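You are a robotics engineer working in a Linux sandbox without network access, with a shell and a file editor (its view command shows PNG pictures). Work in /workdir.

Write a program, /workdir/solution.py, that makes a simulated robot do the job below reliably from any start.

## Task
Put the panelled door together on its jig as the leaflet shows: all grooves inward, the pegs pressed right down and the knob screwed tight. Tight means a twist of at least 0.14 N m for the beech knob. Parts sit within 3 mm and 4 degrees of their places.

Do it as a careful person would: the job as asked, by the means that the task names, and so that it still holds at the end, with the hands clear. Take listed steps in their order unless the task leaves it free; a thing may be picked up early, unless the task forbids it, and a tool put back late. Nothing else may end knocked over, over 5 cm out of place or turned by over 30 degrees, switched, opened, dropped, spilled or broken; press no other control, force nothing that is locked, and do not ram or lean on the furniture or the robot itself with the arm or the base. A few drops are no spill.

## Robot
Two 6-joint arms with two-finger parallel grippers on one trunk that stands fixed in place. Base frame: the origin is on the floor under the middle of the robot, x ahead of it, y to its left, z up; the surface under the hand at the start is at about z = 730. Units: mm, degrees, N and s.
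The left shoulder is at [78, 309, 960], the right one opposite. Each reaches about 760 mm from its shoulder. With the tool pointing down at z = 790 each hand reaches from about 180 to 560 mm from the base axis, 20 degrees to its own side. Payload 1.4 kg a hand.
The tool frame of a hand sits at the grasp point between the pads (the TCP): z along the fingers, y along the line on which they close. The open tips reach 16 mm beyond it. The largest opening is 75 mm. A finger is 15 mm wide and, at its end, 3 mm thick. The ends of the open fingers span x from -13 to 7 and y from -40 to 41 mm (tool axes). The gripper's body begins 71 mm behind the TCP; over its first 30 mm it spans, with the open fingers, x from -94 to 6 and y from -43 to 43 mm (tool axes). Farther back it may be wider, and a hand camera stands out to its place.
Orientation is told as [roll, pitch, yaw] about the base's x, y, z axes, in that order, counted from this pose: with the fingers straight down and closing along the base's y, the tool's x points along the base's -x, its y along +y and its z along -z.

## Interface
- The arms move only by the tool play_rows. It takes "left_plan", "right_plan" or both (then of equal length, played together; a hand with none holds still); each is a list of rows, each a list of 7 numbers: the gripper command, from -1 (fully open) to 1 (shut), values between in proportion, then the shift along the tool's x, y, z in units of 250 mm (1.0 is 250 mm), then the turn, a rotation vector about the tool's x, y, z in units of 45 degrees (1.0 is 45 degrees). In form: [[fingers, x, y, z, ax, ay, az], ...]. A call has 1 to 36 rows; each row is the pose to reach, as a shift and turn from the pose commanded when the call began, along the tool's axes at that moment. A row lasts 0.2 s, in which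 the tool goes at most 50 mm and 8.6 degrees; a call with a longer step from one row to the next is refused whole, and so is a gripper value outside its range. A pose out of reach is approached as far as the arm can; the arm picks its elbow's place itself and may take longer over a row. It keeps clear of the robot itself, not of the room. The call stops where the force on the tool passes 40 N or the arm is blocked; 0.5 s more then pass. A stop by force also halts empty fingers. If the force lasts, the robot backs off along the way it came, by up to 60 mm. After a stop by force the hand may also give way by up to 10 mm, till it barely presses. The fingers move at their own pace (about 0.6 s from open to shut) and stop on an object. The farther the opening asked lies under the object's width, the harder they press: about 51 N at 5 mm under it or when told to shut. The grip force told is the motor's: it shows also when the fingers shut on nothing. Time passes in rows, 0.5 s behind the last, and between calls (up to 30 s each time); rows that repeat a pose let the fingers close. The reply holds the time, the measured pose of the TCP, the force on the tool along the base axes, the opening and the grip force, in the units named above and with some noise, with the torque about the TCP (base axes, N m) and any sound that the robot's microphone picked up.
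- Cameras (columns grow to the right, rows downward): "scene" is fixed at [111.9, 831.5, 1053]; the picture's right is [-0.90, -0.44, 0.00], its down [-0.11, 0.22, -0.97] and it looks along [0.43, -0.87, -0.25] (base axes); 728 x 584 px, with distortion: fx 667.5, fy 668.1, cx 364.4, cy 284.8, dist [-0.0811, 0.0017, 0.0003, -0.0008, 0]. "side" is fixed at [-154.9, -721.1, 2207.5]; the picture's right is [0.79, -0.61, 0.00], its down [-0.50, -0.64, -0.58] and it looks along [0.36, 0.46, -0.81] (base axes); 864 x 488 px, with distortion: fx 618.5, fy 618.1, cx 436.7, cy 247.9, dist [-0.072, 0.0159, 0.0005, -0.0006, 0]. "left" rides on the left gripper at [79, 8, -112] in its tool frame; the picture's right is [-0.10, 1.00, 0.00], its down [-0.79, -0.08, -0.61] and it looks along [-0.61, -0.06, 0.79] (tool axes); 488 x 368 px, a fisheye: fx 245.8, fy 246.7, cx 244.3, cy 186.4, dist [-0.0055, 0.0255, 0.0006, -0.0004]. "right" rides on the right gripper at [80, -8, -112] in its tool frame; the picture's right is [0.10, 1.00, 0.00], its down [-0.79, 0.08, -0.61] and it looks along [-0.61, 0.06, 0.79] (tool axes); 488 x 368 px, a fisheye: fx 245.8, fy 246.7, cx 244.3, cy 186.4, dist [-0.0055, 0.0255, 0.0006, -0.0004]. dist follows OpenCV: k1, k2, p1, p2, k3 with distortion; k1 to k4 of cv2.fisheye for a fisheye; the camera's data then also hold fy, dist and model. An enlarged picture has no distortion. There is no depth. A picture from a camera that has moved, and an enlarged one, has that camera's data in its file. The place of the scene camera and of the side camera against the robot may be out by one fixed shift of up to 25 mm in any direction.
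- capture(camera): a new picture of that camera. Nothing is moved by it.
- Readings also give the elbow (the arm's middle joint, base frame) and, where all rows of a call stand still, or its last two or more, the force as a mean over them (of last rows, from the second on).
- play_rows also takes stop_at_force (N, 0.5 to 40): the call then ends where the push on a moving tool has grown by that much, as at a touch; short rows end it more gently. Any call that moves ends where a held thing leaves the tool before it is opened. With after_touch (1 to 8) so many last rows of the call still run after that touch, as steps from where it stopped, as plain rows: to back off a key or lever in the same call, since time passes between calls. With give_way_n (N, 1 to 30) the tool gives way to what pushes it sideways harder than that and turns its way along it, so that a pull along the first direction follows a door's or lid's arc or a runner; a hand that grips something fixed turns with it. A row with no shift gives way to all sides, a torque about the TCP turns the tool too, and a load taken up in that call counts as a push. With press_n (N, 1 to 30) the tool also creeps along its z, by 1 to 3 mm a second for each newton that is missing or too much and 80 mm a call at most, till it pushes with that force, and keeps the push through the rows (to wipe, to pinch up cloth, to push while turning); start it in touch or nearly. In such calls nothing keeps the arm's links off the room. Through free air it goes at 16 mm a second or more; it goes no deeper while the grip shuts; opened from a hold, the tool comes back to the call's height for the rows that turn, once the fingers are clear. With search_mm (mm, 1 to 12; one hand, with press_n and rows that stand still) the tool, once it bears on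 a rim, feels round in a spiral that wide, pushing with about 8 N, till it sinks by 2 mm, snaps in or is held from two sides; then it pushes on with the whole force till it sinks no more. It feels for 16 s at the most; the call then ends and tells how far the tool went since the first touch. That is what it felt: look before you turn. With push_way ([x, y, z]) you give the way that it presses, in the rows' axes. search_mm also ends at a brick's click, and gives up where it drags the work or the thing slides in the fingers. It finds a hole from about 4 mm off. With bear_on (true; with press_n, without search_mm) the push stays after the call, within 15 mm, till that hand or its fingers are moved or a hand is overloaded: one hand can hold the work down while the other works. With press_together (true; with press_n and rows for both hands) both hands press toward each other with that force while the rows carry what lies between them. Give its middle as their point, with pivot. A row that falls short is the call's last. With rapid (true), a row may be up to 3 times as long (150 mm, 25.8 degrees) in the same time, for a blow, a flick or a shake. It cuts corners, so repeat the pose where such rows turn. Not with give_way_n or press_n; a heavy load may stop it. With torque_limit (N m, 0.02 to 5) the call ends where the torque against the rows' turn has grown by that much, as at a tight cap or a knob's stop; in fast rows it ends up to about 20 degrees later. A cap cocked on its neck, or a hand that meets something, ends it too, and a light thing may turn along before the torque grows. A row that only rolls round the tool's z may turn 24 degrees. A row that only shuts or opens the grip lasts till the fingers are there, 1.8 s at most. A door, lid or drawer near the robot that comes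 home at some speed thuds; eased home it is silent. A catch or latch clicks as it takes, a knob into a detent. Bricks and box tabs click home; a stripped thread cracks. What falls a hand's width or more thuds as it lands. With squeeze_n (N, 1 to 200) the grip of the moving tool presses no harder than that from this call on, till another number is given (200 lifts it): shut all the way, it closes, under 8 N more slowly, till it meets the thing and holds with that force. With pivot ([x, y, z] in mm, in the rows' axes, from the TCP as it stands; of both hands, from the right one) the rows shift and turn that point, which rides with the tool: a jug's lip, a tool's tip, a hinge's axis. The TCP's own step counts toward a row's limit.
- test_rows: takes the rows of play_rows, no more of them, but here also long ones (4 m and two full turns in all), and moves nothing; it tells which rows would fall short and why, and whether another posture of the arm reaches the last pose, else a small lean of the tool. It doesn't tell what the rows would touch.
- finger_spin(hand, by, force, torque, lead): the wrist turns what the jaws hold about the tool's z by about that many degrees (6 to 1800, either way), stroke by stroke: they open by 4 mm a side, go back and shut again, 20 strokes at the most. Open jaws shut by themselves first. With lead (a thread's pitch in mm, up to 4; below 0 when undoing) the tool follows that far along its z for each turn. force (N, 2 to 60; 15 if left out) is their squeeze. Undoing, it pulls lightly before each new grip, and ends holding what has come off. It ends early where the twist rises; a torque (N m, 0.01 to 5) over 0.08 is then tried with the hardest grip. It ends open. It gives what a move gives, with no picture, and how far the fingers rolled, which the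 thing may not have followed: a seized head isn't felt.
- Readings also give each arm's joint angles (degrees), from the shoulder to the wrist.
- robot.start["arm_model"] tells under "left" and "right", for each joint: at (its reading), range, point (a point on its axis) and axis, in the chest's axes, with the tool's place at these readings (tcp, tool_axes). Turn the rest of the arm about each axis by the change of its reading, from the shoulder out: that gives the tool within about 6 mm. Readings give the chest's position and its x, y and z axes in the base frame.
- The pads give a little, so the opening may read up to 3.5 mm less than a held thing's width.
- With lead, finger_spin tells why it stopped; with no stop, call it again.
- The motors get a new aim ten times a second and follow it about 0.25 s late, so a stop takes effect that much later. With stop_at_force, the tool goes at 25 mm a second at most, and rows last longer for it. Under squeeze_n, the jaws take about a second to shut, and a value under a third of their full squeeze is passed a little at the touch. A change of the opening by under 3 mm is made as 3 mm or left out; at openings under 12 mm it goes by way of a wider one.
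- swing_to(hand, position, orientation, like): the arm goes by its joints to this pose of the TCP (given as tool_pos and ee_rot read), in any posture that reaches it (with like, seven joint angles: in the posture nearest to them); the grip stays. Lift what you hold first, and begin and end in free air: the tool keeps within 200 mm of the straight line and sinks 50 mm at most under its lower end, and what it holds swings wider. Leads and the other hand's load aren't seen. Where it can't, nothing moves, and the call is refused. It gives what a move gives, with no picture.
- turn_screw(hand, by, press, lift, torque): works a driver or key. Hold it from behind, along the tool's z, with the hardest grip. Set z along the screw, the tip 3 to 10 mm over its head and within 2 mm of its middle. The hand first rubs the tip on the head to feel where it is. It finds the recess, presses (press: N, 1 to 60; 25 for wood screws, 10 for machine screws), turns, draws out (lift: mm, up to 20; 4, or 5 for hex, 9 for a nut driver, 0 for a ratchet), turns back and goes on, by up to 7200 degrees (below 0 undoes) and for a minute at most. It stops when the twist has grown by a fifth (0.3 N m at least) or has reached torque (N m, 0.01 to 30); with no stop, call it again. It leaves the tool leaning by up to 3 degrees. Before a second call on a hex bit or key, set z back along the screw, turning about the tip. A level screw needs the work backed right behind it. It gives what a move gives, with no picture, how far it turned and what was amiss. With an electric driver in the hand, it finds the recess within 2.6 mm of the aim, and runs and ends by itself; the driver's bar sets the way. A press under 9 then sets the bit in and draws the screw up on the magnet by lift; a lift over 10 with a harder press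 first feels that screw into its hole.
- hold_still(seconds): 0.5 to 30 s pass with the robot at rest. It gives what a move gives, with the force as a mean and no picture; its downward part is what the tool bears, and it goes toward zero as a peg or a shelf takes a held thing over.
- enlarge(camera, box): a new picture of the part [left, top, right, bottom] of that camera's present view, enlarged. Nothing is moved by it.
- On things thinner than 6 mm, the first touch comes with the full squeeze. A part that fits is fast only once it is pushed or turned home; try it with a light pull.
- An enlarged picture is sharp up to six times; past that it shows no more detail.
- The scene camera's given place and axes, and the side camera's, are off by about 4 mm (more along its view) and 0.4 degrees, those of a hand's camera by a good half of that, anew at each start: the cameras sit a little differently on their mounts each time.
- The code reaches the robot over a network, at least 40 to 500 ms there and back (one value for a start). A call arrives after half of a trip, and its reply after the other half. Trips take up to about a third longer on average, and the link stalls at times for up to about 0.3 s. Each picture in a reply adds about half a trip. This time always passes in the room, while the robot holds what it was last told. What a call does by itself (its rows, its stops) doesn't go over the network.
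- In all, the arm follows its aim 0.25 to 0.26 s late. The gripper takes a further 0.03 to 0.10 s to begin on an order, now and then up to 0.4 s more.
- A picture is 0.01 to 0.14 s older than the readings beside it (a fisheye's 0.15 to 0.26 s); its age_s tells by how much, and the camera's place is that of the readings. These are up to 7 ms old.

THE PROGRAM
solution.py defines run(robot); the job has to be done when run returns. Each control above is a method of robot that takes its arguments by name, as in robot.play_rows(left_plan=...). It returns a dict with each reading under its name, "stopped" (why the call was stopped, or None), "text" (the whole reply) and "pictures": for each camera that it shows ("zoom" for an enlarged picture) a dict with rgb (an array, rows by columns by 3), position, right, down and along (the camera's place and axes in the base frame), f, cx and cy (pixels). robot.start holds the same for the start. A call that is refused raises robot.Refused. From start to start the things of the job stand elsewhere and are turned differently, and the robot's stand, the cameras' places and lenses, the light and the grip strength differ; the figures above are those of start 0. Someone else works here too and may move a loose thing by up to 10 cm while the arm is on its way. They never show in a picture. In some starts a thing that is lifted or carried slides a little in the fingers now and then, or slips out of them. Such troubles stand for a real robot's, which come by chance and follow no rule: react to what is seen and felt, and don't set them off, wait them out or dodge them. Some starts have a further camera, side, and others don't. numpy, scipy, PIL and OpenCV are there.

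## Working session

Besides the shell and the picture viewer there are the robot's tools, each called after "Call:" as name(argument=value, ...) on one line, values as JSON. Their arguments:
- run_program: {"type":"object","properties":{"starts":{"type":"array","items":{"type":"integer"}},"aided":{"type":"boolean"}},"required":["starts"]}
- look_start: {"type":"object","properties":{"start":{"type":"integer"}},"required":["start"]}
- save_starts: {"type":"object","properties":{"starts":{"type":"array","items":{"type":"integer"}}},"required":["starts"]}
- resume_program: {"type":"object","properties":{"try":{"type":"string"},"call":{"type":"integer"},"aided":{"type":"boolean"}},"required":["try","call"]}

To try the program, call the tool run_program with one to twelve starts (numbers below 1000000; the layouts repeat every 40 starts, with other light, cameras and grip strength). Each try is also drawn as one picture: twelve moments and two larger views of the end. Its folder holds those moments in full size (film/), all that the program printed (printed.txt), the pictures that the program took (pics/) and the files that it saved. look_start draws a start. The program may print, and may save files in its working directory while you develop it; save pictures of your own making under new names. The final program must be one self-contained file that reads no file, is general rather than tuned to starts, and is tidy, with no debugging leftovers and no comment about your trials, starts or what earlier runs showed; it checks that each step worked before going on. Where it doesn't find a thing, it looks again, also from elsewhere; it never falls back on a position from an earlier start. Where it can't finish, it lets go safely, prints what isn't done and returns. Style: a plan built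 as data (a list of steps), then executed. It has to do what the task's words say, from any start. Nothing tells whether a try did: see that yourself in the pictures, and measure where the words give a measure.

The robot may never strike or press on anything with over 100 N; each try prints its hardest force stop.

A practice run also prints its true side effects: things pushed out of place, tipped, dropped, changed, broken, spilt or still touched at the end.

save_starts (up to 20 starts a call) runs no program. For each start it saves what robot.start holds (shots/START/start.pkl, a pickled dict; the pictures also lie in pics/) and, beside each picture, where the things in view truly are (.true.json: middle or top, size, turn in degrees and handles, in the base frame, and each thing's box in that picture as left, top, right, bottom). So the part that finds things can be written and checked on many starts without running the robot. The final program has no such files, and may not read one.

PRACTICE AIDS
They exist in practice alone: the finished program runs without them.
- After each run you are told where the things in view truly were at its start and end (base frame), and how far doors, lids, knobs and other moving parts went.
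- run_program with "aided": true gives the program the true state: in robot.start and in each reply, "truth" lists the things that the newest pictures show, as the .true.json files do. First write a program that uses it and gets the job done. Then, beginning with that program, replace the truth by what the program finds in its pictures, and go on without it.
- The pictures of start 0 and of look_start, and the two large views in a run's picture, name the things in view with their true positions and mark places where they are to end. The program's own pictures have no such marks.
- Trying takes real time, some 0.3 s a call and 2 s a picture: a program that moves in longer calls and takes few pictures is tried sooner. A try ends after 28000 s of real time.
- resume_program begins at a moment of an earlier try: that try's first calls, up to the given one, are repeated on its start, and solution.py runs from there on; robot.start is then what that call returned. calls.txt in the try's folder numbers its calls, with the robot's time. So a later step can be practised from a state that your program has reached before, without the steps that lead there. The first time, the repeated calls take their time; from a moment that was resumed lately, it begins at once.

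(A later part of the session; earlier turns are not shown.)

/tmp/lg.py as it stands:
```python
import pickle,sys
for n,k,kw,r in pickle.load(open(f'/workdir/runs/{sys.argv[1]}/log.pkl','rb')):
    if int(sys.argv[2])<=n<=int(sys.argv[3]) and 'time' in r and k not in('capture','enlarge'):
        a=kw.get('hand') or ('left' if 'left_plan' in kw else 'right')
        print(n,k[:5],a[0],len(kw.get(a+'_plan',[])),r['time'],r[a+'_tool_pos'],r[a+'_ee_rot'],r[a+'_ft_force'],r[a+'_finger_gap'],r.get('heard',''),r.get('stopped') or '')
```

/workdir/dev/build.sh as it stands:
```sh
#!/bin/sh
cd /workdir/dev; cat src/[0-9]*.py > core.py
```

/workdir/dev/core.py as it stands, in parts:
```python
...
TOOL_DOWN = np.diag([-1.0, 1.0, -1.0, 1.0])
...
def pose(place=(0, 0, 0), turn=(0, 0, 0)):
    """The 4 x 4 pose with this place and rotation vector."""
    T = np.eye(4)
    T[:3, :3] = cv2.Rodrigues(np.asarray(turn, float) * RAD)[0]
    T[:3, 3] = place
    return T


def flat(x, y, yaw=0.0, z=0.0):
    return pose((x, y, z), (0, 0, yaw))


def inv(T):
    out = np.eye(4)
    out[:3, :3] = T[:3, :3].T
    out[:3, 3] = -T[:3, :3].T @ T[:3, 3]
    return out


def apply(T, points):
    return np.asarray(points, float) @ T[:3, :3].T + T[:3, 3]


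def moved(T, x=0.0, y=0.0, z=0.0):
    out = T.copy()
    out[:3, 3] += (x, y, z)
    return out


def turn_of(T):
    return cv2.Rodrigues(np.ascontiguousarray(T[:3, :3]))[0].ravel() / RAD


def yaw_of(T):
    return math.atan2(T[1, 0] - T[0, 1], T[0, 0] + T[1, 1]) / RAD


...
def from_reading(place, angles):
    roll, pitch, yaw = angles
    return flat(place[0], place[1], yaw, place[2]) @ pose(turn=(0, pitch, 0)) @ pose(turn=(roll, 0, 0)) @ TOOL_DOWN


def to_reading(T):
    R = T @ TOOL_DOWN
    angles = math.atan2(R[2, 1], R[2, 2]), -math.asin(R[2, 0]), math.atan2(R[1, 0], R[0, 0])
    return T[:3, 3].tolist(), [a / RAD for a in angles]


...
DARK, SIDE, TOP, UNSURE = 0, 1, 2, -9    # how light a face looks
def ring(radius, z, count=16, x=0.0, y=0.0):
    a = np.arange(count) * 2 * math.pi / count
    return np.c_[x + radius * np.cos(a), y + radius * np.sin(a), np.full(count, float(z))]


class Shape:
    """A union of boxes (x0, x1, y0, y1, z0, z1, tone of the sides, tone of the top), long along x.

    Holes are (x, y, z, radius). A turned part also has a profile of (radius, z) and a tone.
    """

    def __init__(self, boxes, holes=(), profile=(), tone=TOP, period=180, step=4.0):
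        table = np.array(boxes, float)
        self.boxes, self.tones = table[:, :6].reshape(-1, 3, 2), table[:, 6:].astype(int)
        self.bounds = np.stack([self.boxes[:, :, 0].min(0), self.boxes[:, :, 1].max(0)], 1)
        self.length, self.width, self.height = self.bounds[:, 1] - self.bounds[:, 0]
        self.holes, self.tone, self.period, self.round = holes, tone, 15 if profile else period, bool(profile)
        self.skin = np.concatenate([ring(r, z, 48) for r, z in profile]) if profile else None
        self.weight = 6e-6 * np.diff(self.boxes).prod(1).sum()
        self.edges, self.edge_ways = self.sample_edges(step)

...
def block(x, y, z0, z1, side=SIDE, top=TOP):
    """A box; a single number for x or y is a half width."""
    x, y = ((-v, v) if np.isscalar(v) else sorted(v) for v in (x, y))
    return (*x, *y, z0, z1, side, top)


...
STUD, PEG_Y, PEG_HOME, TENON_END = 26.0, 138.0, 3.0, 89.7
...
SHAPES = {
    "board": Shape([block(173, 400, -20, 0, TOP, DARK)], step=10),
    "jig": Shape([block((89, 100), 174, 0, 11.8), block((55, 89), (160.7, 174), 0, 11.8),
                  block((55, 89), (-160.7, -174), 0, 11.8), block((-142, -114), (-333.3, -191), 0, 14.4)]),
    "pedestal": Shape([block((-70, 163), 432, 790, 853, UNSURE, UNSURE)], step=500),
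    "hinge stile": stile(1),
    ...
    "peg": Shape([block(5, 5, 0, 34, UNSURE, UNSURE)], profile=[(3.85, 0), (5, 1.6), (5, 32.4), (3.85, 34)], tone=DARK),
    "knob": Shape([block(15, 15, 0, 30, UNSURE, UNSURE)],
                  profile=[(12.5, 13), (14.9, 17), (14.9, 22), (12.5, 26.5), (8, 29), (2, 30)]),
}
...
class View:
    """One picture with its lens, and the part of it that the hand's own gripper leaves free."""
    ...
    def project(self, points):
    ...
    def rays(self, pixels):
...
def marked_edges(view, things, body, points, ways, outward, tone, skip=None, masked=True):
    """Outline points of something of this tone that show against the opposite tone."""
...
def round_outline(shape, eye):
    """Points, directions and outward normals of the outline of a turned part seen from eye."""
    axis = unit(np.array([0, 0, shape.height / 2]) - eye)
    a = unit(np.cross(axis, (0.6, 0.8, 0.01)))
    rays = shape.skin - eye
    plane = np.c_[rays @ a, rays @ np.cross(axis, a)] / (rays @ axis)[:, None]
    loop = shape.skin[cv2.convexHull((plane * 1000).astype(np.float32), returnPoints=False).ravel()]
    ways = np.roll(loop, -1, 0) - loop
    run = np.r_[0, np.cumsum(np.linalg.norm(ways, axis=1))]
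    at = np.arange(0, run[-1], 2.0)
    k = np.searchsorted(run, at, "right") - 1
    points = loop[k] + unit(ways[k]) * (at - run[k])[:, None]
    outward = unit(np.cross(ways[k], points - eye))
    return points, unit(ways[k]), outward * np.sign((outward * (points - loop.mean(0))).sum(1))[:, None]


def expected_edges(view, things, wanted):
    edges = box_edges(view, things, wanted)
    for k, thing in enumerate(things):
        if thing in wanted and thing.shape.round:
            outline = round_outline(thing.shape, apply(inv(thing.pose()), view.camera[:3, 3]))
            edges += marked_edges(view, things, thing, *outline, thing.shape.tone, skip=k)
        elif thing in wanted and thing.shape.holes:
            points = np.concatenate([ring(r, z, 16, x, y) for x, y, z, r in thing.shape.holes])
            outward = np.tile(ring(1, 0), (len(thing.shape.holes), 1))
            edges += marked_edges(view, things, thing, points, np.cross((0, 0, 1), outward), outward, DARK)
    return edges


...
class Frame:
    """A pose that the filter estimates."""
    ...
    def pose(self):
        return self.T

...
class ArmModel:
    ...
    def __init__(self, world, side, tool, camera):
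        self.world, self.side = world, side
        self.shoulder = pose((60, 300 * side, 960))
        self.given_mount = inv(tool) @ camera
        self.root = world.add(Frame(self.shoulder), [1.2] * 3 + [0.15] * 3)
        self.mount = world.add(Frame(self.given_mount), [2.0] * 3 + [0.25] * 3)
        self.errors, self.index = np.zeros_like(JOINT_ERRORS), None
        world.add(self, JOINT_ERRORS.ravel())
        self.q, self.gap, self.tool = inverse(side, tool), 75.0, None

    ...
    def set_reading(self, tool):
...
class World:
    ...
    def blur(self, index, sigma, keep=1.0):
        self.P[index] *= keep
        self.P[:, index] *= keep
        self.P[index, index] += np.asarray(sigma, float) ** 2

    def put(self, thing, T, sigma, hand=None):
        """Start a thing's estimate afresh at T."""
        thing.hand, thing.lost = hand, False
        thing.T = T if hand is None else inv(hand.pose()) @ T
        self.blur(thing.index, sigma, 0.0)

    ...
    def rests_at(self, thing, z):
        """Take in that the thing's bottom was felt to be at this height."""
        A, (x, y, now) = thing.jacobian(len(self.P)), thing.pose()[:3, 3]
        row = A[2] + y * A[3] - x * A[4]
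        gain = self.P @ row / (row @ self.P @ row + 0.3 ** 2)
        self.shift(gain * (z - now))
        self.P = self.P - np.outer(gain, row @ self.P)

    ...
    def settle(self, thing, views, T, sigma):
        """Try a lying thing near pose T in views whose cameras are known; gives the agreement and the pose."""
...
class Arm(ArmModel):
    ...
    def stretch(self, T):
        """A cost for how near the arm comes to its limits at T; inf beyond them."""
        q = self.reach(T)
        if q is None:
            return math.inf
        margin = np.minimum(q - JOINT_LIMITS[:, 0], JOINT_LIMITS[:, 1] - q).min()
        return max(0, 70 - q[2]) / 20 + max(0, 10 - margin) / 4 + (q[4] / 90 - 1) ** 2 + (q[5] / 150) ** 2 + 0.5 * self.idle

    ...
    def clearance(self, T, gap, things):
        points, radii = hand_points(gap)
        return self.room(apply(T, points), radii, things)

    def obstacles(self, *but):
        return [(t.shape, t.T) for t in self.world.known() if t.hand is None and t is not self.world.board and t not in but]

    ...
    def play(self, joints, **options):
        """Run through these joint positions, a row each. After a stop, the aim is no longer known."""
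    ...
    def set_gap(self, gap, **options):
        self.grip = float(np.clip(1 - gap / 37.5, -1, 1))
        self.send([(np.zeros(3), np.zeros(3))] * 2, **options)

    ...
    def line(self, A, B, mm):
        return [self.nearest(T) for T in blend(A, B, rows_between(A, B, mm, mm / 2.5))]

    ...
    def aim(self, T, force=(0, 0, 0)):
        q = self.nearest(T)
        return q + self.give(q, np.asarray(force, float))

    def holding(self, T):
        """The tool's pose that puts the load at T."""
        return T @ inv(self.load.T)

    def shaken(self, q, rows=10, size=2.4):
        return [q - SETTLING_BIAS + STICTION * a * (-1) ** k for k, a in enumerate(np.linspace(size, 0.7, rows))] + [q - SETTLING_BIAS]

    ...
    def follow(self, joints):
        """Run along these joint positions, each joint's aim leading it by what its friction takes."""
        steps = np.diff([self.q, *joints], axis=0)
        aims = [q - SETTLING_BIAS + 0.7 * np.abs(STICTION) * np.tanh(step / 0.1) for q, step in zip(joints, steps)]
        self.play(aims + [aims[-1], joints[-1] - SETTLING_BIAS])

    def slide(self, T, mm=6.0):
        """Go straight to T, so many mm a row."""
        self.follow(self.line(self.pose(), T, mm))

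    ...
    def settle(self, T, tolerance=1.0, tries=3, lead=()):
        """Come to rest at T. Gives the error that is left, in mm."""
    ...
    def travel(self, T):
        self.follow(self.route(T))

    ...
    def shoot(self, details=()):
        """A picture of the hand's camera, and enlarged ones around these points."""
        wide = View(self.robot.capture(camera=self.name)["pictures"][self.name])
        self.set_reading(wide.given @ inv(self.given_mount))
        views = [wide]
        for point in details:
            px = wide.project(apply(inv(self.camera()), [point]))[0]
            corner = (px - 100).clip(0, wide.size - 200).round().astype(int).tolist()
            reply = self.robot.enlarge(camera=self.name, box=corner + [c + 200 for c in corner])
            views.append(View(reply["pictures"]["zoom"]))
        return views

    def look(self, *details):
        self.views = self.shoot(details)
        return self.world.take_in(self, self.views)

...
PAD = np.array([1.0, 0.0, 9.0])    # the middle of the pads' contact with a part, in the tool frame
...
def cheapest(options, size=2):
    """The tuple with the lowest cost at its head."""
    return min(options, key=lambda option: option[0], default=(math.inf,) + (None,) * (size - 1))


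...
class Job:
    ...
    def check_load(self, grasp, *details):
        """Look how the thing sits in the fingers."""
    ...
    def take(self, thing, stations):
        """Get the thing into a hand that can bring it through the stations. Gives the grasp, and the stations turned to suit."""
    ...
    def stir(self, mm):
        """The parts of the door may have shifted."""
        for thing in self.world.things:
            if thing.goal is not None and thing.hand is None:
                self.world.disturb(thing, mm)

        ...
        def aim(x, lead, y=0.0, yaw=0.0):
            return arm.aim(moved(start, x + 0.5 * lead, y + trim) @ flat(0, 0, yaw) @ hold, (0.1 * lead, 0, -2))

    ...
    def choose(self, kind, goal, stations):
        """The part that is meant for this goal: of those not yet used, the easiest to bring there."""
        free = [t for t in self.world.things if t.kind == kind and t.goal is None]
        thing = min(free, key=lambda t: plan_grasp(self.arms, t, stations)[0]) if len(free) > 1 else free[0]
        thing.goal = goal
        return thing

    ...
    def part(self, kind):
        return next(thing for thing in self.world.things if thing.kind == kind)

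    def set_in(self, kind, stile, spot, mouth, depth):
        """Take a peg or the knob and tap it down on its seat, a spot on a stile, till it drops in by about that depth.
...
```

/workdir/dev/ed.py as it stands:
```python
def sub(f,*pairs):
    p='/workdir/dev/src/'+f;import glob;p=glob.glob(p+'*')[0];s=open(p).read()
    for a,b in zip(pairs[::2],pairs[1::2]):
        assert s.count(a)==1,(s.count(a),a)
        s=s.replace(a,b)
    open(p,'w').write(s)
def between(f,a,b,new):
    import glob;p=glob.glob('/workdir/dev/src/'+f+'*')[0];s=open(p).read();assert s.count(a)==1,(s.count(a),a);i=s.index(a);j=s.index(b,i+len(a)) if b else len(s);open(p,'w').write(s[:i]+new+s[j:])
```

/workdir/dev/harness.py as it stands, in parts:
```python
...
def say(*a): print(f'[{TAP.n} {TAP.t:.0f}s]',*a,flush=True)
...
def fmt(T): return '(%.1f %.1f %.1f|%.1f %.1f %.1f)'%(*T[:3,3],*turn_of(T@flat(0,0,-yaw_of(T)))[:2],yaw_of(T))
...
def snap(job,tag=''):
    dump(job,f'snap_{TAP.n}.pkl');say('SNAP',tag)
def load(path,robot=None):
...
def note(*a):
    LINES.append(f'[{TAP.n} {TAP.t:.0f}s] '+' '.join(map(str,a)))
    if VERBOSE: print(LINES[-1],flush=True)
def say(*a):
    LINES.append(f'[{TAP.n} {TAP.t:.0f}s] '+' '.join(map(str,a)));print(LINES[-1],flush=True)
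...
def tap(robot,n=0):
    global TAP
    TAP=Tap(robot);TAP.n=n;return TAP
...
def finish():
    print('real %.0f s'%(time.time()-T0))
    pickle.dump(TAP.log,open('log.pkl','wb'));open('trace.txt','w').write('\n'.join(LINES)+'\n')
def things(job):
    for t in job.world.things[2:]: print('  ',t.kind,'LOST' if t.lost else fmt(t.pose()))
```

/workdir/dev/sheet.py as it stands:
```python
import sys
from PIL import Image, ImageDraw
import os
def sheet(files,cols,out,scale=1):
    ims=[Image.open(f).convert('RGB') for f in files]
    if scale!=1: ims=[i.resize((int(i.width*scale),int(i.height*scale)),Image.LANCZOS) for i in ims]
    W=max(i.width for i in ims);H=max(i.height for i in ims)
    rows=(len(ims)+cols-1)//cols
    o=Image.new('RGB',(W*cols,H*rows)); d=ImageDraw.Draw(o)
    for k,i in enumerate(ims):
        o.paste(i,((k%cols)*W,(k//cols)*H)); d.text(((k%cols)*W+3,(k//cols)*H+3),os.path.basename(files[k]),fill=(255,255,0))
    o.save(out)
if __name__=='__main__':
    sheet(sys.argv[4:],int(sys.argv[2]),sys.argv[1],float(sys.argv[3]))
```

```bash
cd /workdir; python3 dev/sheet.py /tmp/s.png 2 1 runs/034_start8/k2.png runs/034_start8/k3.png; python3 - <<'EOF'
import pickle,sys,numpy as np
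sys.path.insert(0,'dev');from core import *
for k in range(4):
    z,B,p=pickle.load(open(f'runs/034_start8/k{k}.pkl','rb'));C=B@View(z).given
    d=p-C[:3,3];print(k,z['f'],z['rgb'].shape,np.linalg.norm(d),np.degrees(np.arcsin(d[2]/np.linalg.norm(d))),z['f']/np.linalg.norm(d))
EOF
```

```text
0 4896.5 (581, 728, 3) 643.378975566634 -38.872810561883895 7.61059995112146
1 5018.3 (581, 728, 3) 982.9809520984396 -23.551991457481382 5.10518539478011
2 5018.3 (581, 728, 3) 914.9240453369605 -21.26356470490669 5.484936181944801
3 5018.3 (581, 728, 3) 895.5951331702414 -19.387431298891055 5.603313164773623
```

View /tmp/s.png

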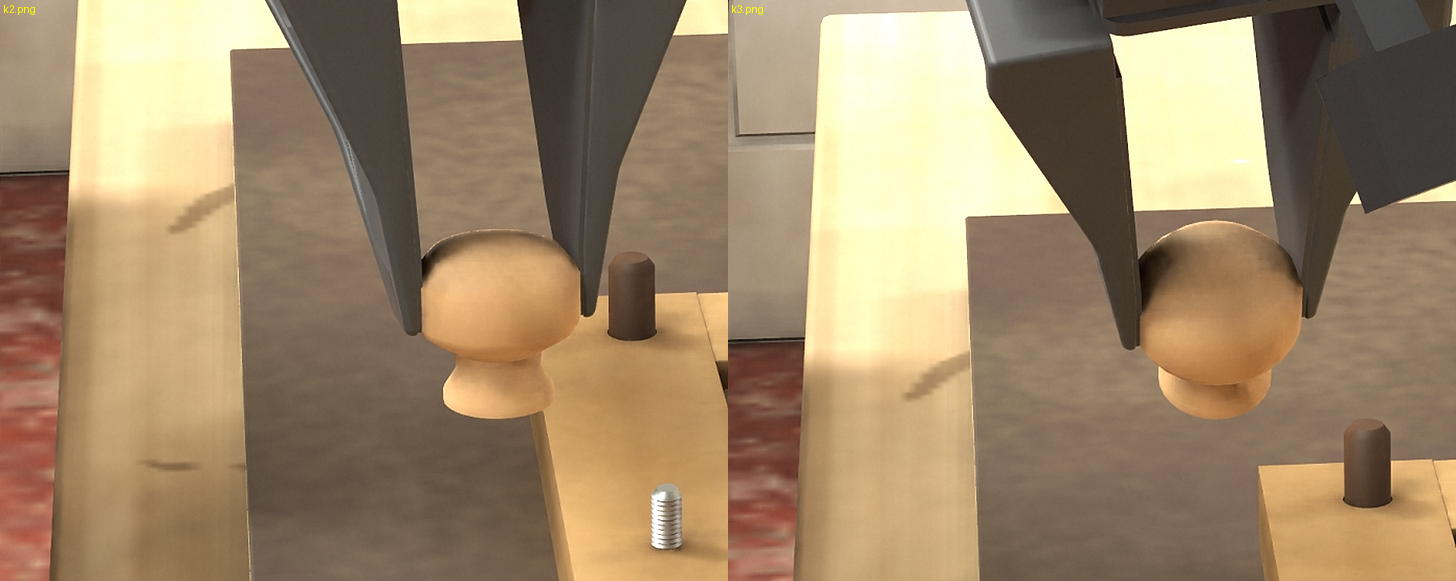

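```bash
cd /workdir; grep tap runs/032_start8/trace.txt | head -3;  grep tap runs/032_start8/trace.txt | tail -1; python3 /tmp/lg.py 032_start8 698 719 | sed -n '1,5p;$p'; python3 - <<'EOF'
import pickle,sys,json,numpy as np
sys.path.insert(0,'dev');from harness import *
job=load('runs/032_start8/snap_719.pkl');a=job.arms[1]
for n in (765,768,784):
    j=json.load(open(f'runs/032_start8/pics/{n}_right.json'));j['rgb']=np.zeros((368,488,3),np.uint8)
    print(n,to_reading(View(j).given@inv(a.given_mount)))
things(job)
EOF
```

```text
[702 1400s]   tap aim [-92.9  -3.7  12. ] got [-93.6  -1.8  22.1] [-0.4, 0.4, 6.0]
[706 1405s]   tap aim [-93.   26.3  22. ] got [-93.5  28.6  30.8] [-0.6, 0.8, 4.7]
[707 1408s]   tap aim [-92.6  24.9  22. ] got [-92.6  27.1  31.2] [-1.2, 0.9, 5.4]
[717 1431s]   tap aim [-92.3  24.1  22. ] got [-92.4  26.7  31.1] [-1.9, -0.2, 5.6]
698 play_ r 36 1395.2 [339.3, 48.9, 825.6] [-0.9, 3.9, 161.4] [-1.3, -1.8, 0.8] 28.7  
699 play_ r 3 1396.4 [339.5, 48.7, 825.7] [-0.9, 4.0, 161.2] [-0.4, 0.2, 0.5] 28.7  
702 play_ r 9 1399.8 [335.9, 53.4, 801.7] [-1.8, 4.8, 162.3] [-0.4, 0.4, 6.0] 28.7  
705 play_ r 7 1402.8 [339.0, 50.5, 824.1] [-1.1, 3.9, 161.9] [0.0, 1.4, -0.7] 28.7  
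706 play_ r 9 1405.2 [338.7, 82.7, 813.3] [-1.8, 3.8, 162.0] [-0.6, 0.8, 4.7] 28.7  
717 play_ r 9 1431.2 [339.7, 80.8, 813.5] [-1.8, 4.0, 161.9] [-1.9, -0.2, 5.6] 28.7  
765 ([339.4571524749488, 50.8831618228413, 826.1164399235676], [-0.8840822716810716, 3.9702075920355298, 161.23761187194432])
768 ([335.6324364415933, 56.19173408370594, 801.7597055743099], [-1.824418561977995, 4.855588579805531, 162.3026637166006])
784 ([339.6760027544882, 83.27356567976658, 813.6391693969882], [-1.7869522478673652, 4.063550195694317, 161.92546849074])
   hinge stile (69.2 -0.3 -0.0|0.0 0.0 90.0)
   knob stile (-92.9 0.3 -0.0|0.0 0.0 90.0)
   middle rail (-11.8 25.7 0.0|0.0 0.0 0.0)
   end rail (-11.7 -140.3 -0.0|0.0 0.0 -0.1)
   end rail (-11.4 140.2 -0.0|0.0 0.0 -180.0)
   long muntin (-12.1 -56.3 0.0|0.0 0.0 -89.7)
   short muntin (-12.5 81.5 0.0|0.0 0.0 -90.1)
   long panel (-51.5 -55.5 0.0|0.0 0.0 89.4)
   long panel (25.4 -56.0 0.0|0.0 0.0 89.9)
   short panel (-52.1 82.9 0.0|0.0 0.0 89.8)
   short panel (27.7 81.6 0.0|0.0 0.0 -89.0)
   knob (-93.5 29.3 31.2|0.3 0.0 165.3)
   peg (-89.6 -137.7 2.7|0.0 0.0 -0.0)
   peg (-89.7 138.2 2.5|0.0 0.0 -0.0)
   peg (66.4 138.8 2.6|0.0 0.0 -0.1)
   peg (66.2 -138.2 3.2|0.0 0.0 0.0)
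```

```bash
cd /workdir; cat > /tmp/b.py <<'EOF'
import pickle,sys,json,glob,os,numpy as np
sys.path.insert(0,'dev');from harness import *
D={'left':[],'right':[]}
for run in sys.argv[1:]:
    log=pickle.load(open(f'runs/{run}/log.pkl','rb'))
    fs=sorted([f for f in glob.glob(f'runs/{run}/pics/*.json') if f.endswith(('left.json','right.json')) and not os.path.basename(f).startswith('000')],key=lambda f:int(os.path.basename(f).split('_')[0]))
    caps=[];last=None
    for n,k,kw,r in log:
        if 'left_tool_pos' in r: last=r
        if k=='capture' and kw['camera'] in D: caps.append((n,kw['camera'],last))
    fs=fs[len(fs)-len(caps):]
    for f,(n,a,r) in zip(fs,caps):
        assert a in f
        if r is None: continue
        j=json.load(open(f));j['rgb']=np.zeros((4,4,3),np.uint8)
        D[a].append((n,from_reading(r[a+'_tool_pos'],r[a+'_ee_rot']),View(j).given,np.linalg.norm(r[a+'_ft_force'])))
for a,L in D.items():
    if not L: continue
    A=np.concatenate([np.c_[T[:3,:3],np.eye(3)] for _,T,C,_ in L]);y=np.concatenate([C[:3,3]-T[:3,3] for _,T,C,_ in L])
    x=np.linalg.lstsq(A,y,rcond=None)[0];res=(y-A@x).reshape(-1,3)
    x0=np.linalg.lstsq(A[:,:3],y,rcond=None)[0];r0=(y-A[:,:3]@x0).reshape(-1,3)
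    M=[inv(T)@C for _,T,C,_ in L];rot=np.array([turn_of(inv(M[0])@m) for m in M]);rot-=np.median(rot,0)
    print(a,len(L),x,'res',res.std(0),np.percentile(np.linalg.norm(res,axis=1),[50,90,99,100]),'nobias',r0.std(0),'rot',rot.std(0),np.abs(rot).max(0))
EOF
python3 /tmp/b.py 017_start8 018_start8 031_start8 032_start8; ls runs | tr '\n' ' '
```

```text
left 120 [  79.52    7.81 -112.06   -0.19    1.07    0.03] res [0.17 0.19 0.17] [0.27 0.43 0.52 0.59] nobias [0.43 0.39 0.2 ] rot [0.04 0.04 0.03] [0.1  0.09 0.09]
right 89 [  79.52   -7.81 -112.19   -0.28    1.09    0.35] res [0.17 0.17 0.15] [0.25 0.4  0.62 0.67] nobias [0.44 0.38 0.17] rot [0.03 0.03 0.03] [0.07 0.08 0.08]
003_start1 004_start1 005_start1 006_start1 007_start27 007_start6 008_start1 009_start1 010_start1 010_start2 011_start5 011_start8 012_start2 012_start34 012_start5 013_start8 014_start8 015_start8 016_start8 017_start8 018_start8 019_start8 020_start8 021_start8 022_start8 023_start8 024_start8 025_start8 026_start8 027_start8 028_start8 029_start8 030_start8 031_start8 032_start8 033_start8 034_start8 
```

```bash
cd /workdir; cat > /tmp/e.py <<'EOF'
import sys;sys.path.insert(0,'/workdir/dev')
from ed import *
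sub('5','''        self.set_reading(wide.given @ inv(self.given_mount))
''','')
sub('4','''        self.given_mount = inv(tool) @ camera
''','','Frame(self.given_mount)','Frame(inv(tool) @ camera)')
sub('2','''    "knob": Shape([block(15, 15, 0, 30, UNSURE, UNSURE)],
                  profile=[(12.5, 13), (14.9, 17), (14.9, 22), (12.5, 26.5), (8, 29), (2, 30)]),''',
'''    "knob": Shape([block(15, 15, 0, 30, UNSURE, UNSURE)], waist=7,
                  profile=[(10, 0), (10, 2.5), (9, 11.5), (13, 13.7), (15, 17), (15, 24), (13, 27.6), (8, 29.6), (1, 30)]),''',
'profile=(), tone=TOP, period=180, step=4.0):','profile=(), waist=-1, tone=TOP, period=180, step=4.0):',
'A turned part also has a profile of (radius, z) and a tone.','A turned part also has a profile of (radius, z), maybe a waist\'s height, and a tone.',
'''        self.skin = np.concatenate([ring(r, z, 48) for r, z in profile]) if profile else None
''','''        self.skin, self.waist = np.concatenate([ring(r, z, 48) for r, z in profile]) if profile else None, waist
''')
sub('3','''    k = np.searchsorted(run, at, "right") - 1
''','''    k = np.searchsorted(run, at, "right") - 1
    at, k = (v[(loop[k, 2] > shape.waist) == (loop[k, 2] + ways[k, 2] > shape.waist)] for v in (at, k))
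''',
'''            edges += marked_edges(view, things, thing, *outline, thing.shape.tone, skip=k)
''','''            lit = (outline[2][:, 2] < 0.1) | (thing.hand is None) | (thing.shape.tone == DARK)    # the hand shades the top
            edges += marked_edges(view, things, thing, *(v[lit] for v in outline), thing.shape.tone, skip=k)
''')
EOF
python3 /tmp/e.py; sh dev/build.sh; cat > /tmp/k.py <<'EOF'
import pickle,sys,numpy as np
sys.path.insert(0,'dev');from core import *
from scipy.optimize import minimize
out=[]
for k,(cx,cy) in ((0,(455,457)),(2,(498,398))):
    z,B,p=pickle.load(open(f'runs/034_start8/k{k}.pkl','rb'));V=View(z);C=B@V.given
    sc={0:8.1/7.61,2:1.0}[k]
    d=V.rays(np.array([[cx,cy]],float))[0]*np.linalg.norm(p-(0,0,15)-C[:3,3])/sc
    T=pose(apply(C,d))
    pts,_,_=round_outline(SHAPES['knob'],apply(inv(T),C[:3,3]))
    px=V.project(apply(inv(C)@T,pts));im=cv2.resize(z['rgb'][...,::-1],None,fx=2,fy=2,interpolation=cv2.INTER_CUBIC)
    for q in px: cv2.circle(im,tuple((2*q+.5).round().astype(int).tolist()),2,(0,0,255),-1)
    out.append(im[2*cy-560:2*cy+130,2*cx-300:2*cx+300])
cv2.imwrite('/tmp/s.png',np.hstack(out))
EOF
python3 /tmp/k.py
```

```text
(no output)
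```

View /tmp/s.png

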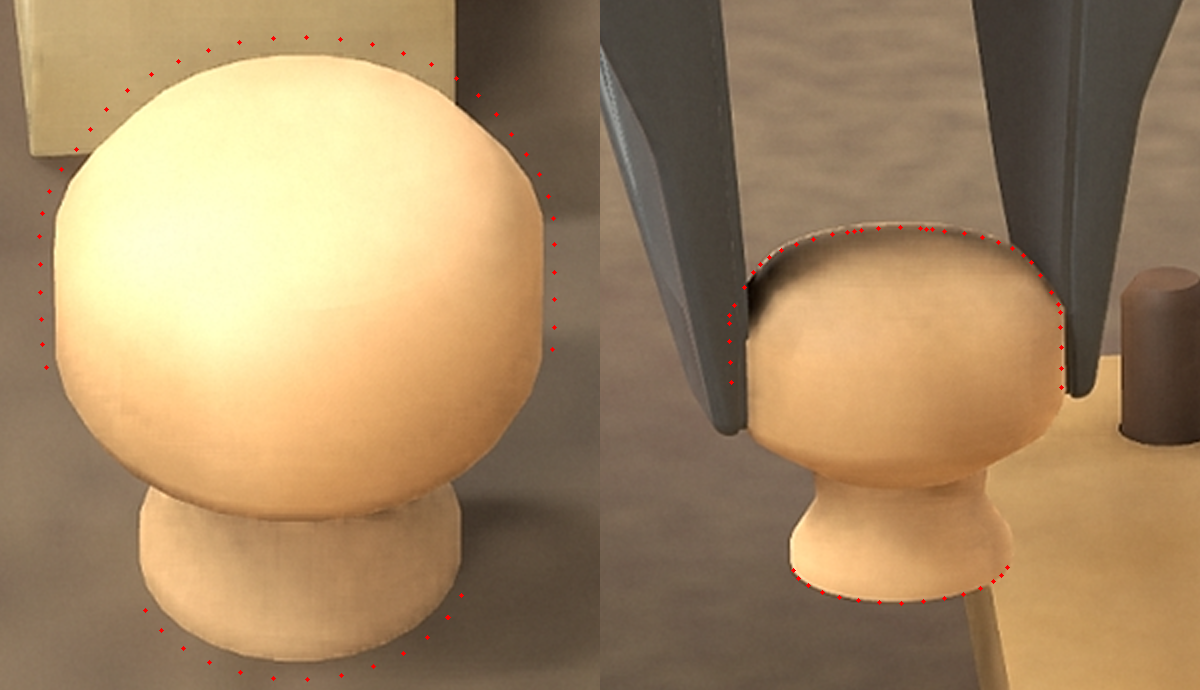

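```bash
cd /workdir; cat > solution.py <<'EOF'
import sys;sys.path.insert(0,'/workdir/dev')
from harness import *
import harness
def run(robot):
    r=tap(robot,684);job=load('/workdir/runs/031_start8/snap_684.pkl',r)
    try:
        stile=job.part('knob stile')
        seat=lambda z,yaw=0: flat(*apply(stile.T,(STUD,0,0))[:2],yaw,z)
        st=[seat(46),seat(14)]
        thing=job.choose('knob',st[1],st)
        grasp,(over,_)=job.take(thing,st);arm=grasp.arm
        say(arm.name,fmt(over),grasp.tilt)
        job.check_load(grasp,thing.pose()[:3,3])
        arm.travel(moved(arm.holding(over),0,-30,0))
        job.check_load(grasp,thing.pose()[:3,3])
        tool=lambda z:arm.holding(seat(z,yaw_of(over)))
        arm.tap(moved(tool(32),0,-30),moved(tool(12),0,-30))
        job.world.blur(thing.index, (0.3, 0, 1.5, 0, 0, 0));job.world.rests_at(thing,19.5)
        job.check_load(grasp,seat(20)[:3,3]+(0,-15,0))
        arm.slide(moved(tool(44),0,-30))
        trim=np.zeros(3)
        V=View(r.capture(camera='scene')['pictures']['scene'])
        def zoom(p,name):
            px=V.project(apply(inv(job.world.base.T@V.given),[p]))[0]
            c=(px-30).round().astype(int).tolist()
            z=r.enlarge(camera='scene',box=c+[c[0]+60,c[1]+60])['pictures']['zoom']
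            cv2.imwrite(name+'.png',z['rgb'][...,::-1])
        def tp(aside):
            arm.tap(*(moved(tool(z),*(trim+(*aside,0))) for z in (44,22)))
            trim[:2]+=0.6*(seat(0)[:2,3]+aside-thing.pose()[:2,3])
            say(aside,(thing.pose()[:3,3]-seat(0)[:3,3]).round(1),arm.reply[arm.name+'_ft_force'])
        for aside in [(0,0),(0,0),(0,0),(1.5,0),(0,1.5),(-1.5,0),(0,-1.5),(3,0),(0,3),(-3,0),(0,-3),(0,0),(0,0)]: tp(aside)
        job.check_load(grasp,seat(30)[:3,3]);zoom(seat(35)[:3,3],'z0')
        snap(job)
        for k in range(3):
            rep=arm.note(r.finger_spin(hand=arm.name,by=720,lead=1,torque=0.2));say([l for l in rep['text'].split('\n') if not l.startswith(('left_','right_','chest'))],fmt(arm.pose()@TOOL_DOWN),arm.reply[arm.name+'_ft_force'])
            zoom(seat(35)[:3,3],f'z{k+1}')
    except Trouble as e: say('TROUBLE',e)
    finally: finish()
EOF
```

```text
(no output)
```

Call:
resume_program(try="031_start8", call=684)

```text
start 8: the program ran to its end; ended at 1555 s after 40 calls; force stops 0; side effects: none; picture: runs/035_start8/film.png
truly, at the start (base frame, mm): knob stile middle [582.0, 55.0, 766.0], turned -90.0 degrees; end rail middle [497.0, 277.0, 760.0], turned -90.0 degrees; end rail middle [497.0, 417.0, 760.0], turned -90.0 degrees; middle rail middle [497.0, 347.0, 760.0], turned -90.0 degrees; long muntin middle [359.0, 345.0, 760.0], turned -90.0 degrees; short muntin middle [297.0, 325.0, 760.0], turned -90.0 degrees; long panel middle [563.0, -230.0, 759.0], turned -90.0 degrees; short panel middle [387.0, -177.0, 759.0], turned -90.0 degrees; long panel middle [476.0, -230.0, 759.0], turned -90.0 degrees; short panel middle [387.0, -294.0, 759.0], turned -90.0 degrees; walnut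 peg middle [307.0, -150.0, 769.0], turned -90.0 degrees; walnut peg middle [307.0, -188.0, 769.0], turned -90.0 degrees; walnut peg middle [307.0, -226.0, 769.0], turned -90.0 degrees; walnut peg middle [307.0, -264.0, 769.0], turned -90.0 degrees; beech knob middle [307.0, -317.0, 765.0], turned -90.0 degrees; door jig board middle [435.0, 55.0, 747.0], turned -90.0 degrees
truly, at the end (base frame, mm): knob stile middle [341.0, 59.0, 766.0], turned -90.0 degrees; end rail middle [422.0, -83.0, 760.0], turned -92.0 degrees; end rail middle [423.0, 197.0, 760.0], turned 89.0 degrees; middle rail middle [423.0, 83.0, 760.0], turned -91.0 degrees; long muntin middle [423.0, 1.0, 760.0], turned 90.0 degrees; short muntin middle [422.0, 139.0, 760.0], turned 89.0 degrees; long panel middle [384.0, 2.0, 759.0], turned 90.0 degrees; short panel middle [461.0, 138.0, 759.0], turned -91.0 degrees; long panel middle [461.0, 0.0, 759.0], turned -90.0 degrees; short panel middle [384.0, 140.0, 759.0], turned -91.0 degrees; walnut peg middle [344.0, -79.0, 770.0], turned -77.0 degrees; walnut peg middle [344.0, 197.0, 770.0], turned 78.0 degrees; walnut peg middle [501.0, 193.0, 770.0], turned -46.0 degrees; walnut peg middle [501.0, -83.0, 770.0], turned 32.0 degrees; beech knob middle [270.0, 7.0, 763.0], turned -76.0 degrees; door jig board middle [435.0, 55.0, 747.0], turned -90.0 degrees
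[691 1380s] right (-93.2 26.2 46.0|0.0 0.0 165.0) 0
[703 1398s] (0, 0) [-0.   2.4 31.2] [-0.8, -0.5, 6.1]
[704 1400s] (0, 0) [ 0.2  1.6 31.2] [-0.9, 0.2, 6.4]
[705 1402s] (0, 0) [ 0.1 -1.3 25.3] [-0.5, -0.2, 2.4]
[706 1405s] (1.5, 0) [ 0.7  0.4 31.2] [-0.3, -0.6, 4.6]
[707 1407s] (0, 1.5) [-0.4  1.8 31.1] [-0.7, 1.0, 6.3]
[708 1409s] (-1.5, 0) [-0.3 -0.1 31.4] [-0.5, 1.4, 6.1]
[709 1412s] (0, -1.5) [-0.4 -1.5 31.1] [-1.4, -0.1, 4.9]
[710 1414s] (3, 0) [ 2.5  0.2 31. ] [0.0, 0.9, 4.8]
[711 1416s] (0, 3) [-0.1  3.6 30.8] [-0.5, 0.1, 5.4]
[712 1419s] (-3, 0) [-1.7 -0.3 31.1] [-0.7, 0.5, 5.1]
[713 1421s] (0, -3) [-0.8 -3.4 30.9] [-0.5, 0.9, 5.3]
[714 1424s] (0, 0) [ 1.1 -0.7 30.9] [-0.5, 0.5, 5.8]
[715 1426s] (0, 0) [-0.   0.6 30.9] [-0.4, -0.4, 4.1]
[718 1426s] SNAP 
   !! 719 finger_spin the grip shut on nothing []
[719 1483s] ['time: 1483.2', 'fingers rolled: 210.0', 'strokes: 2', 'stopped: the grip shut on nothing'] (-99.7 8.0 58.5|-2.5 0.3 -14.1) [1.0, 0.8, 2.2]
   !! 721 finger_spin the grip shut on nothing []
[721 1552s] ['time: 1552.5', 'fingers rolled: 32.0', 'strokes: 2', 'stopped: the grip shut on nothing'] (-97.7 10.5 65.2|-1.1 -0.9 123.8) [-0.2, 1.0, 0.5]
   !! 723 finger_spin the jaws are shut, and hold nothing []
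[723 1555s] ['time: 1554.7', 'fingers rolled: 0.0', 'strokes: 0', 'stopped: the jaws are shut, and hold nothing'] (-97.7 10.5 65.2|-1.1 -0.9 123.8) [0.3, 0.2, 0.1]
real 171 s
```

```bash
cd /workdir; cat > solution.py <<'EOF'
import sys;sys.path.insert(0,'/workdir/dev')
from harness import *
import harness
def run(robot):
    r=tap(robot,684);job=load('/workdir/runs/031_start8/snap_684.pkl',r)
    try:
        stile=job.part('knob stile')
        grasp,tool=job.set_in('knob',stile,(STUD,0),32,9)
        arm,knob=grasp.arm,grasp.thing
        say('in',fmt(knob.pose()))
        arm.play(arm.shaken(arm.aim(tool(25),(0,0,-3))))
        say('in',fmt(knob.pose()))
        V=View(r.capture(camera='scene')['pictures']['scene'])
        def zoom(p,name):
            px=V.project(apply(inv(job.world.base.T@V.given),[p]))[0]
            c=(px-30).round().astype(int).tolist()
            z=r.enlarge(camera='scene',box=c+[c[0]+60,c[1]+60])['pictures']['zoom']
            cv2.imwrite(name+'.png',z['rgb'][...,::-1])
        arm.set_gap(46);arm.load=None
        seat=lambda z,yaw=0: flat(*apply(stile.T,(STUD,0,0))[:2],yaw,z)
        job.world.put(knob,seat(25),(0.2,0.2,2,0,0,0));knob.fixed=True
        arm.look();zoom(seat(35)[:3,3],'z0');snap(job)
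        things_=arm.obstacles(knob)
        S=120
        cost,y0=cheapest([(max(arm.stretch(grasp.tool(seat(22,y-k))) for k in (0,S/2,S))+(0 if min(arm.clearance(grasp.tool(seat(22,y-k)),46,things_) for k in range(0,S+1,20))>2 else 99),y) for y in range(-180,180,15)])
        say('window',y0,cost)
        z=25
        arm.slide(moved(arm.pose(),z=22));arm.travel(grasp.tool(seat(z+22,y0)));arm.look();arm.settle(grasp.tool(seat(z,y0)),lead=arm.line(arm.pose(),grasp.tool(seat(z+3,y0)),6))
        for k in range(24):
            arm.set_gap(0,squeeze_n=12)
            m0=arm.reply[arm.name+'_moment'];p0=arm.pose()
            qs=[arm.aim(grasp.tool(seat(z,y0-a)),(0,0,-2)) for a in np.arange(7.5,S+1,7.5)]
            arm.follow(qs)
            say(k,'gap',arm.gap,'p0',(apply(p0,PAD)-seat(0)[:3,3]).round(1),'p1',(apply(arm.pose(),PAD)-seat(0)[:3,3]).round(1),'lag',(qs[-1]-arm.q).round(1),'m',m0[2],arm.reply[arm.name+'_moment'][2],arm.reply[arm.name+'_ft_force'])
            z=max(20,z-S/360)
            arm.set_gap(46)
            arm.follow([arm.aim(grasp.tool(seat(z,y0-a))) for a in np.arange(S-7.5,-1,-7.5)])
            if k%4==3: zoom(seat(35)[:3,3],f'z{k+1}');job.stir(1);arm.look();say(fmt(stile.T))
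        snap(job)
    except Trouble as e: say('TROUBLE',e)
    finally: finish()
EOF
```

```text
(no output)
```

Call:
resume_program(try="031_start8", call=684)

```text
start 8: the program ran to its end; ended at 1719 s after 139 calls; force stops 0; side effects: none; picture: runs/036_start8/film.png
truly, at the start (base frame, mm): knob stile middle [582.0, 55.0, 766.0], turned -90.0 degrees; end rail middle [497.0, 277.0, 760.0], turned -90.0 degrees; end rail middle [497.0, 417.0, 760.0], turned -90.0 degrees; middle rail middle [497.0, 347.0, 760.0], turned -90.0 degrees; long muntin middle [359.0, 345.0, 760.0], turned -90.0 degrees; short muntin middle [297.0, 325.0, 760.0], turned -90.0 degrees; long panel middle [563.0, -230.0, 759.0], turned -90.0 degrees; short panel middle [387.0, -177.0, 759.0], turned -90.0 degrees; long panel middle [476.0, -230.0, 759.0], turned -90.0 degrees; short panel middle [387.0, -294.0, 759.0], turned -90.0 degrees; walnut peg middle [307.0, -150.0, 769.0], turned -90.0 degrees; walnut peg middle [307.0, -188.0, 769.0], turned -90.0 degrees; walnut peg middle [307.0, -226.0, 769.0], turned -90.0 degrees; walnut peg middle [307.0, -264.0, 769.0], turned -90.0 degrees; beech knob middle [307.0, -317.0, 765.0], turned -90.0 degrees; door jig board middle [435.0, 55.0, 747.0], turned -90.0 degrees
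truly, at the end (base frame, mm): knob stile middle [341.0, 57.0, 766.0], turned -91.0 degrees; end rail middle [421.0, -84.0, 760.0], turned -90.0 degrees; end rail middle [424.0, 196.0, 760.0], turned 90.0 degrees; middle rail middle [423.0, 82.0, 760.0], turned -91.0 degrees; long muntin middle [423.0, 0.0, 760.0], turned 90.0 degrees; short muntin middle [423.0, 138.0, 760.0], turned 90.0 degrees; long panel middle [385.0, 0.0, 759.0], turned 90.0 degrees; short panel middle [462.0, 137.0, 759.0], turned -90.0 degrees; long panel middle [461.0, -1.0, 759.0], turned -90.0 degrees; short panel middle [385.0, 138.0, 759.0], turned -90.0 degrees; walnut peg middle [342.0, -81.0, 770.0], turned -77.0 degrees; walnut peg middle [346.0, 195.0, 770.0], turned 77.0 degrees; walnut peg middle [501.0, 193.0, 770.0], turned -47.0 degrees; walnut peg middle [500.0, -83.0, 770.0], turned 31.0 degrees; beech knob middle [341.0, 83.0, 785.0], turned 75.0 degrees; door jig board middle [435.0, 55.0, 747.0], turned -90.0 degrees
 39.1] lag [-0.   0.2  0.2  0.4  0.6  0. ] m 0.02 0.01 [-0.7, 0.1, 0.8]
[747 1520s] 7 gap 28.7 p0 [-0.  -0.6 41.6] p1 [-0.2  1.3 40.5] lag [-0.2  0.4  0.4  0.3  0.3 -0.1] m -0.02 0.03 [1.0, 1.0, 2.6]
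[751 1525s] (-94.4 0.6 0.0|0.0 0.0 89.9)
[753 1532s] 8 gap 29.0 p0 [ 1.2 -0.9 43.7] p1 [-1.2  1.4 42.7] lag [-0.2  0.6  0.5  0.   0.3  0.2] m 0.01 0.03 [0.1, -0.3, 2.1]
[757 1544s] 9 gap 28.7 p0 [ 0.1 -0.1 44.6] p1 [ 1.   0.3 43.8] lag [-0.   0.7  0.8 -0.4  0.2  0.2] m 0.04 0.02 [1.3, -0.1, 1.8]
[761 1556s] 10 gap 28.7 p0 [-0.8 -1.3 41.5] p1 [-1.   0.9 40.4] lag [-0.2  0.4  0.6 -0.2  0.3  0.2] m -0.06 0.05 [1.0, 1.5, 1.9]
[765 1568s] 11 gap 29.0 p0 [-0.2  0.1 43.4] p1 [-0.   0.2 42. ] lag [-0.1  0.8  0.2  0.   0.2  0. ] m -0.03 -0.01 [-1.2, -1.8, 0.2]
[769 1574s] (-94.2 0.5 0.0|0.0 0.0 89.6)
[771 1581s] 12 gap 29.0 p0 [ 0.2  0.1 37.8] p1 [-0.9  1.1 37.4] lag [-0.2  0.   0.6  0.1  0.2  0. ] m 0.02 0.0 [1.1, 1.5, 2.2]
[775 1593s] 13 gap 28.7 p0 [-0.6 -0.  42.4] p1 [ 0.7  0.  41.7] lag [-0.   0.5  0.8 -0.4  0.3  0.3] m 0.0 0.01 [1.0, -0.2, 2.1]
[779 1605s] 14 gap 29.0 p0 [-0.2  0.5 40.4] p1 [ 0.8  0.1 39.7] lag [-0.   0.4  0.7 -0.2  0.2  0.2] m -0.01 0.01 [-0.7, 0.4, -0.2]
[783 1617s] 15 gap 29.0 p0 [-1.2 -1.7 35.6] p1 [-1.3  1.2 35.2] lag [-0.3  0.2  0.   0.7  0.3 -0.1] m -0.05 0.01 [1.0, 1.2, 0.7]
[787 1622s] (-94.4 0.5 0.0|0.0 0.0 89.7)
[789 1630s] 16 gap 28.7 p0 [-0.  -0.3 38.5] p1 [-0.5  0.9 37.6] lag [-0.1  0.1  0.9 -0.2  0.3  0.1] m 0.0 0.03 [0.0, 0.3, 2.2]
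[793 1642s] 17 gap 28.7 p0 [-0.3  0.1 39.6] p1 [ 0.6  0.7 38.9] lag [-0.1  0.5  0.4  0.3  0.2  0.7] m 0.02 0.1 [-0.2, 0.5, 1.3]
[797 1654s] 18 gap 29.0 p0 [ 0.4 -0.1 39.4] p1 [-0.8  0.6 36.2] lag [-0.3  0.1  0.5  0.2  0.1  0.7] m 0.01 0.09 [-1.1, -1.4, -0.1]
[801 1665s] 19 gap 29.0 p0 [-0.4 -0.8 38.6] p1 [-0.8  1.4 35.1] lag [-0.3 -0.3  1.1 -0.   0.2  0.7] m 0.08 0.07 [0.8, 2.3, 0.8]
[805 1671s] (-94.5 0.5 0.0|0.0 0.0 89.5)
[807 1678s] 20 gap 29.0 p0 [-0.1 -0.3 40.4] p1 [-1.8  1.5 35.7] lag [-0.4  0.   0.5  0.3  0.1  0.6] m 0.03 0.13 [0.1, -0.9, 0.0]
[811 1690s] 21 gap 29.0 p0 [ 0.   0.6 41.1] p1 [-0.4  0.6 36.3] lag [-0.2 -0.1  0.9 -0.1  0.1  0.7] m 0.01 0.06 [0.0, -1.0, -0.2]
[815 1702s] 22 gap 29.0 p0 [-0.5 -0.3 35.1] p1 [-0.4  0.5 34.3] lag [-0.3 -0.3  0.8  0.1  0.   0.6] m 0.05 0.07 [0.1, -0.2, -1.1]
[819 1714s] 23 gap 29.0 p0 [-0.7  0.2 40.8] p1 [-1.2  0.4 36.1] lag [-0.3 -0.   0.8 -0.1  0.2  0.6] m 0.05 0.07 [-2.0, -2.3, -0.1]
[823 1719s] (-94.6 0.5 0.0|0.0 0.0 89.3)
[823 1719s] SNAP 
real 465 s
```

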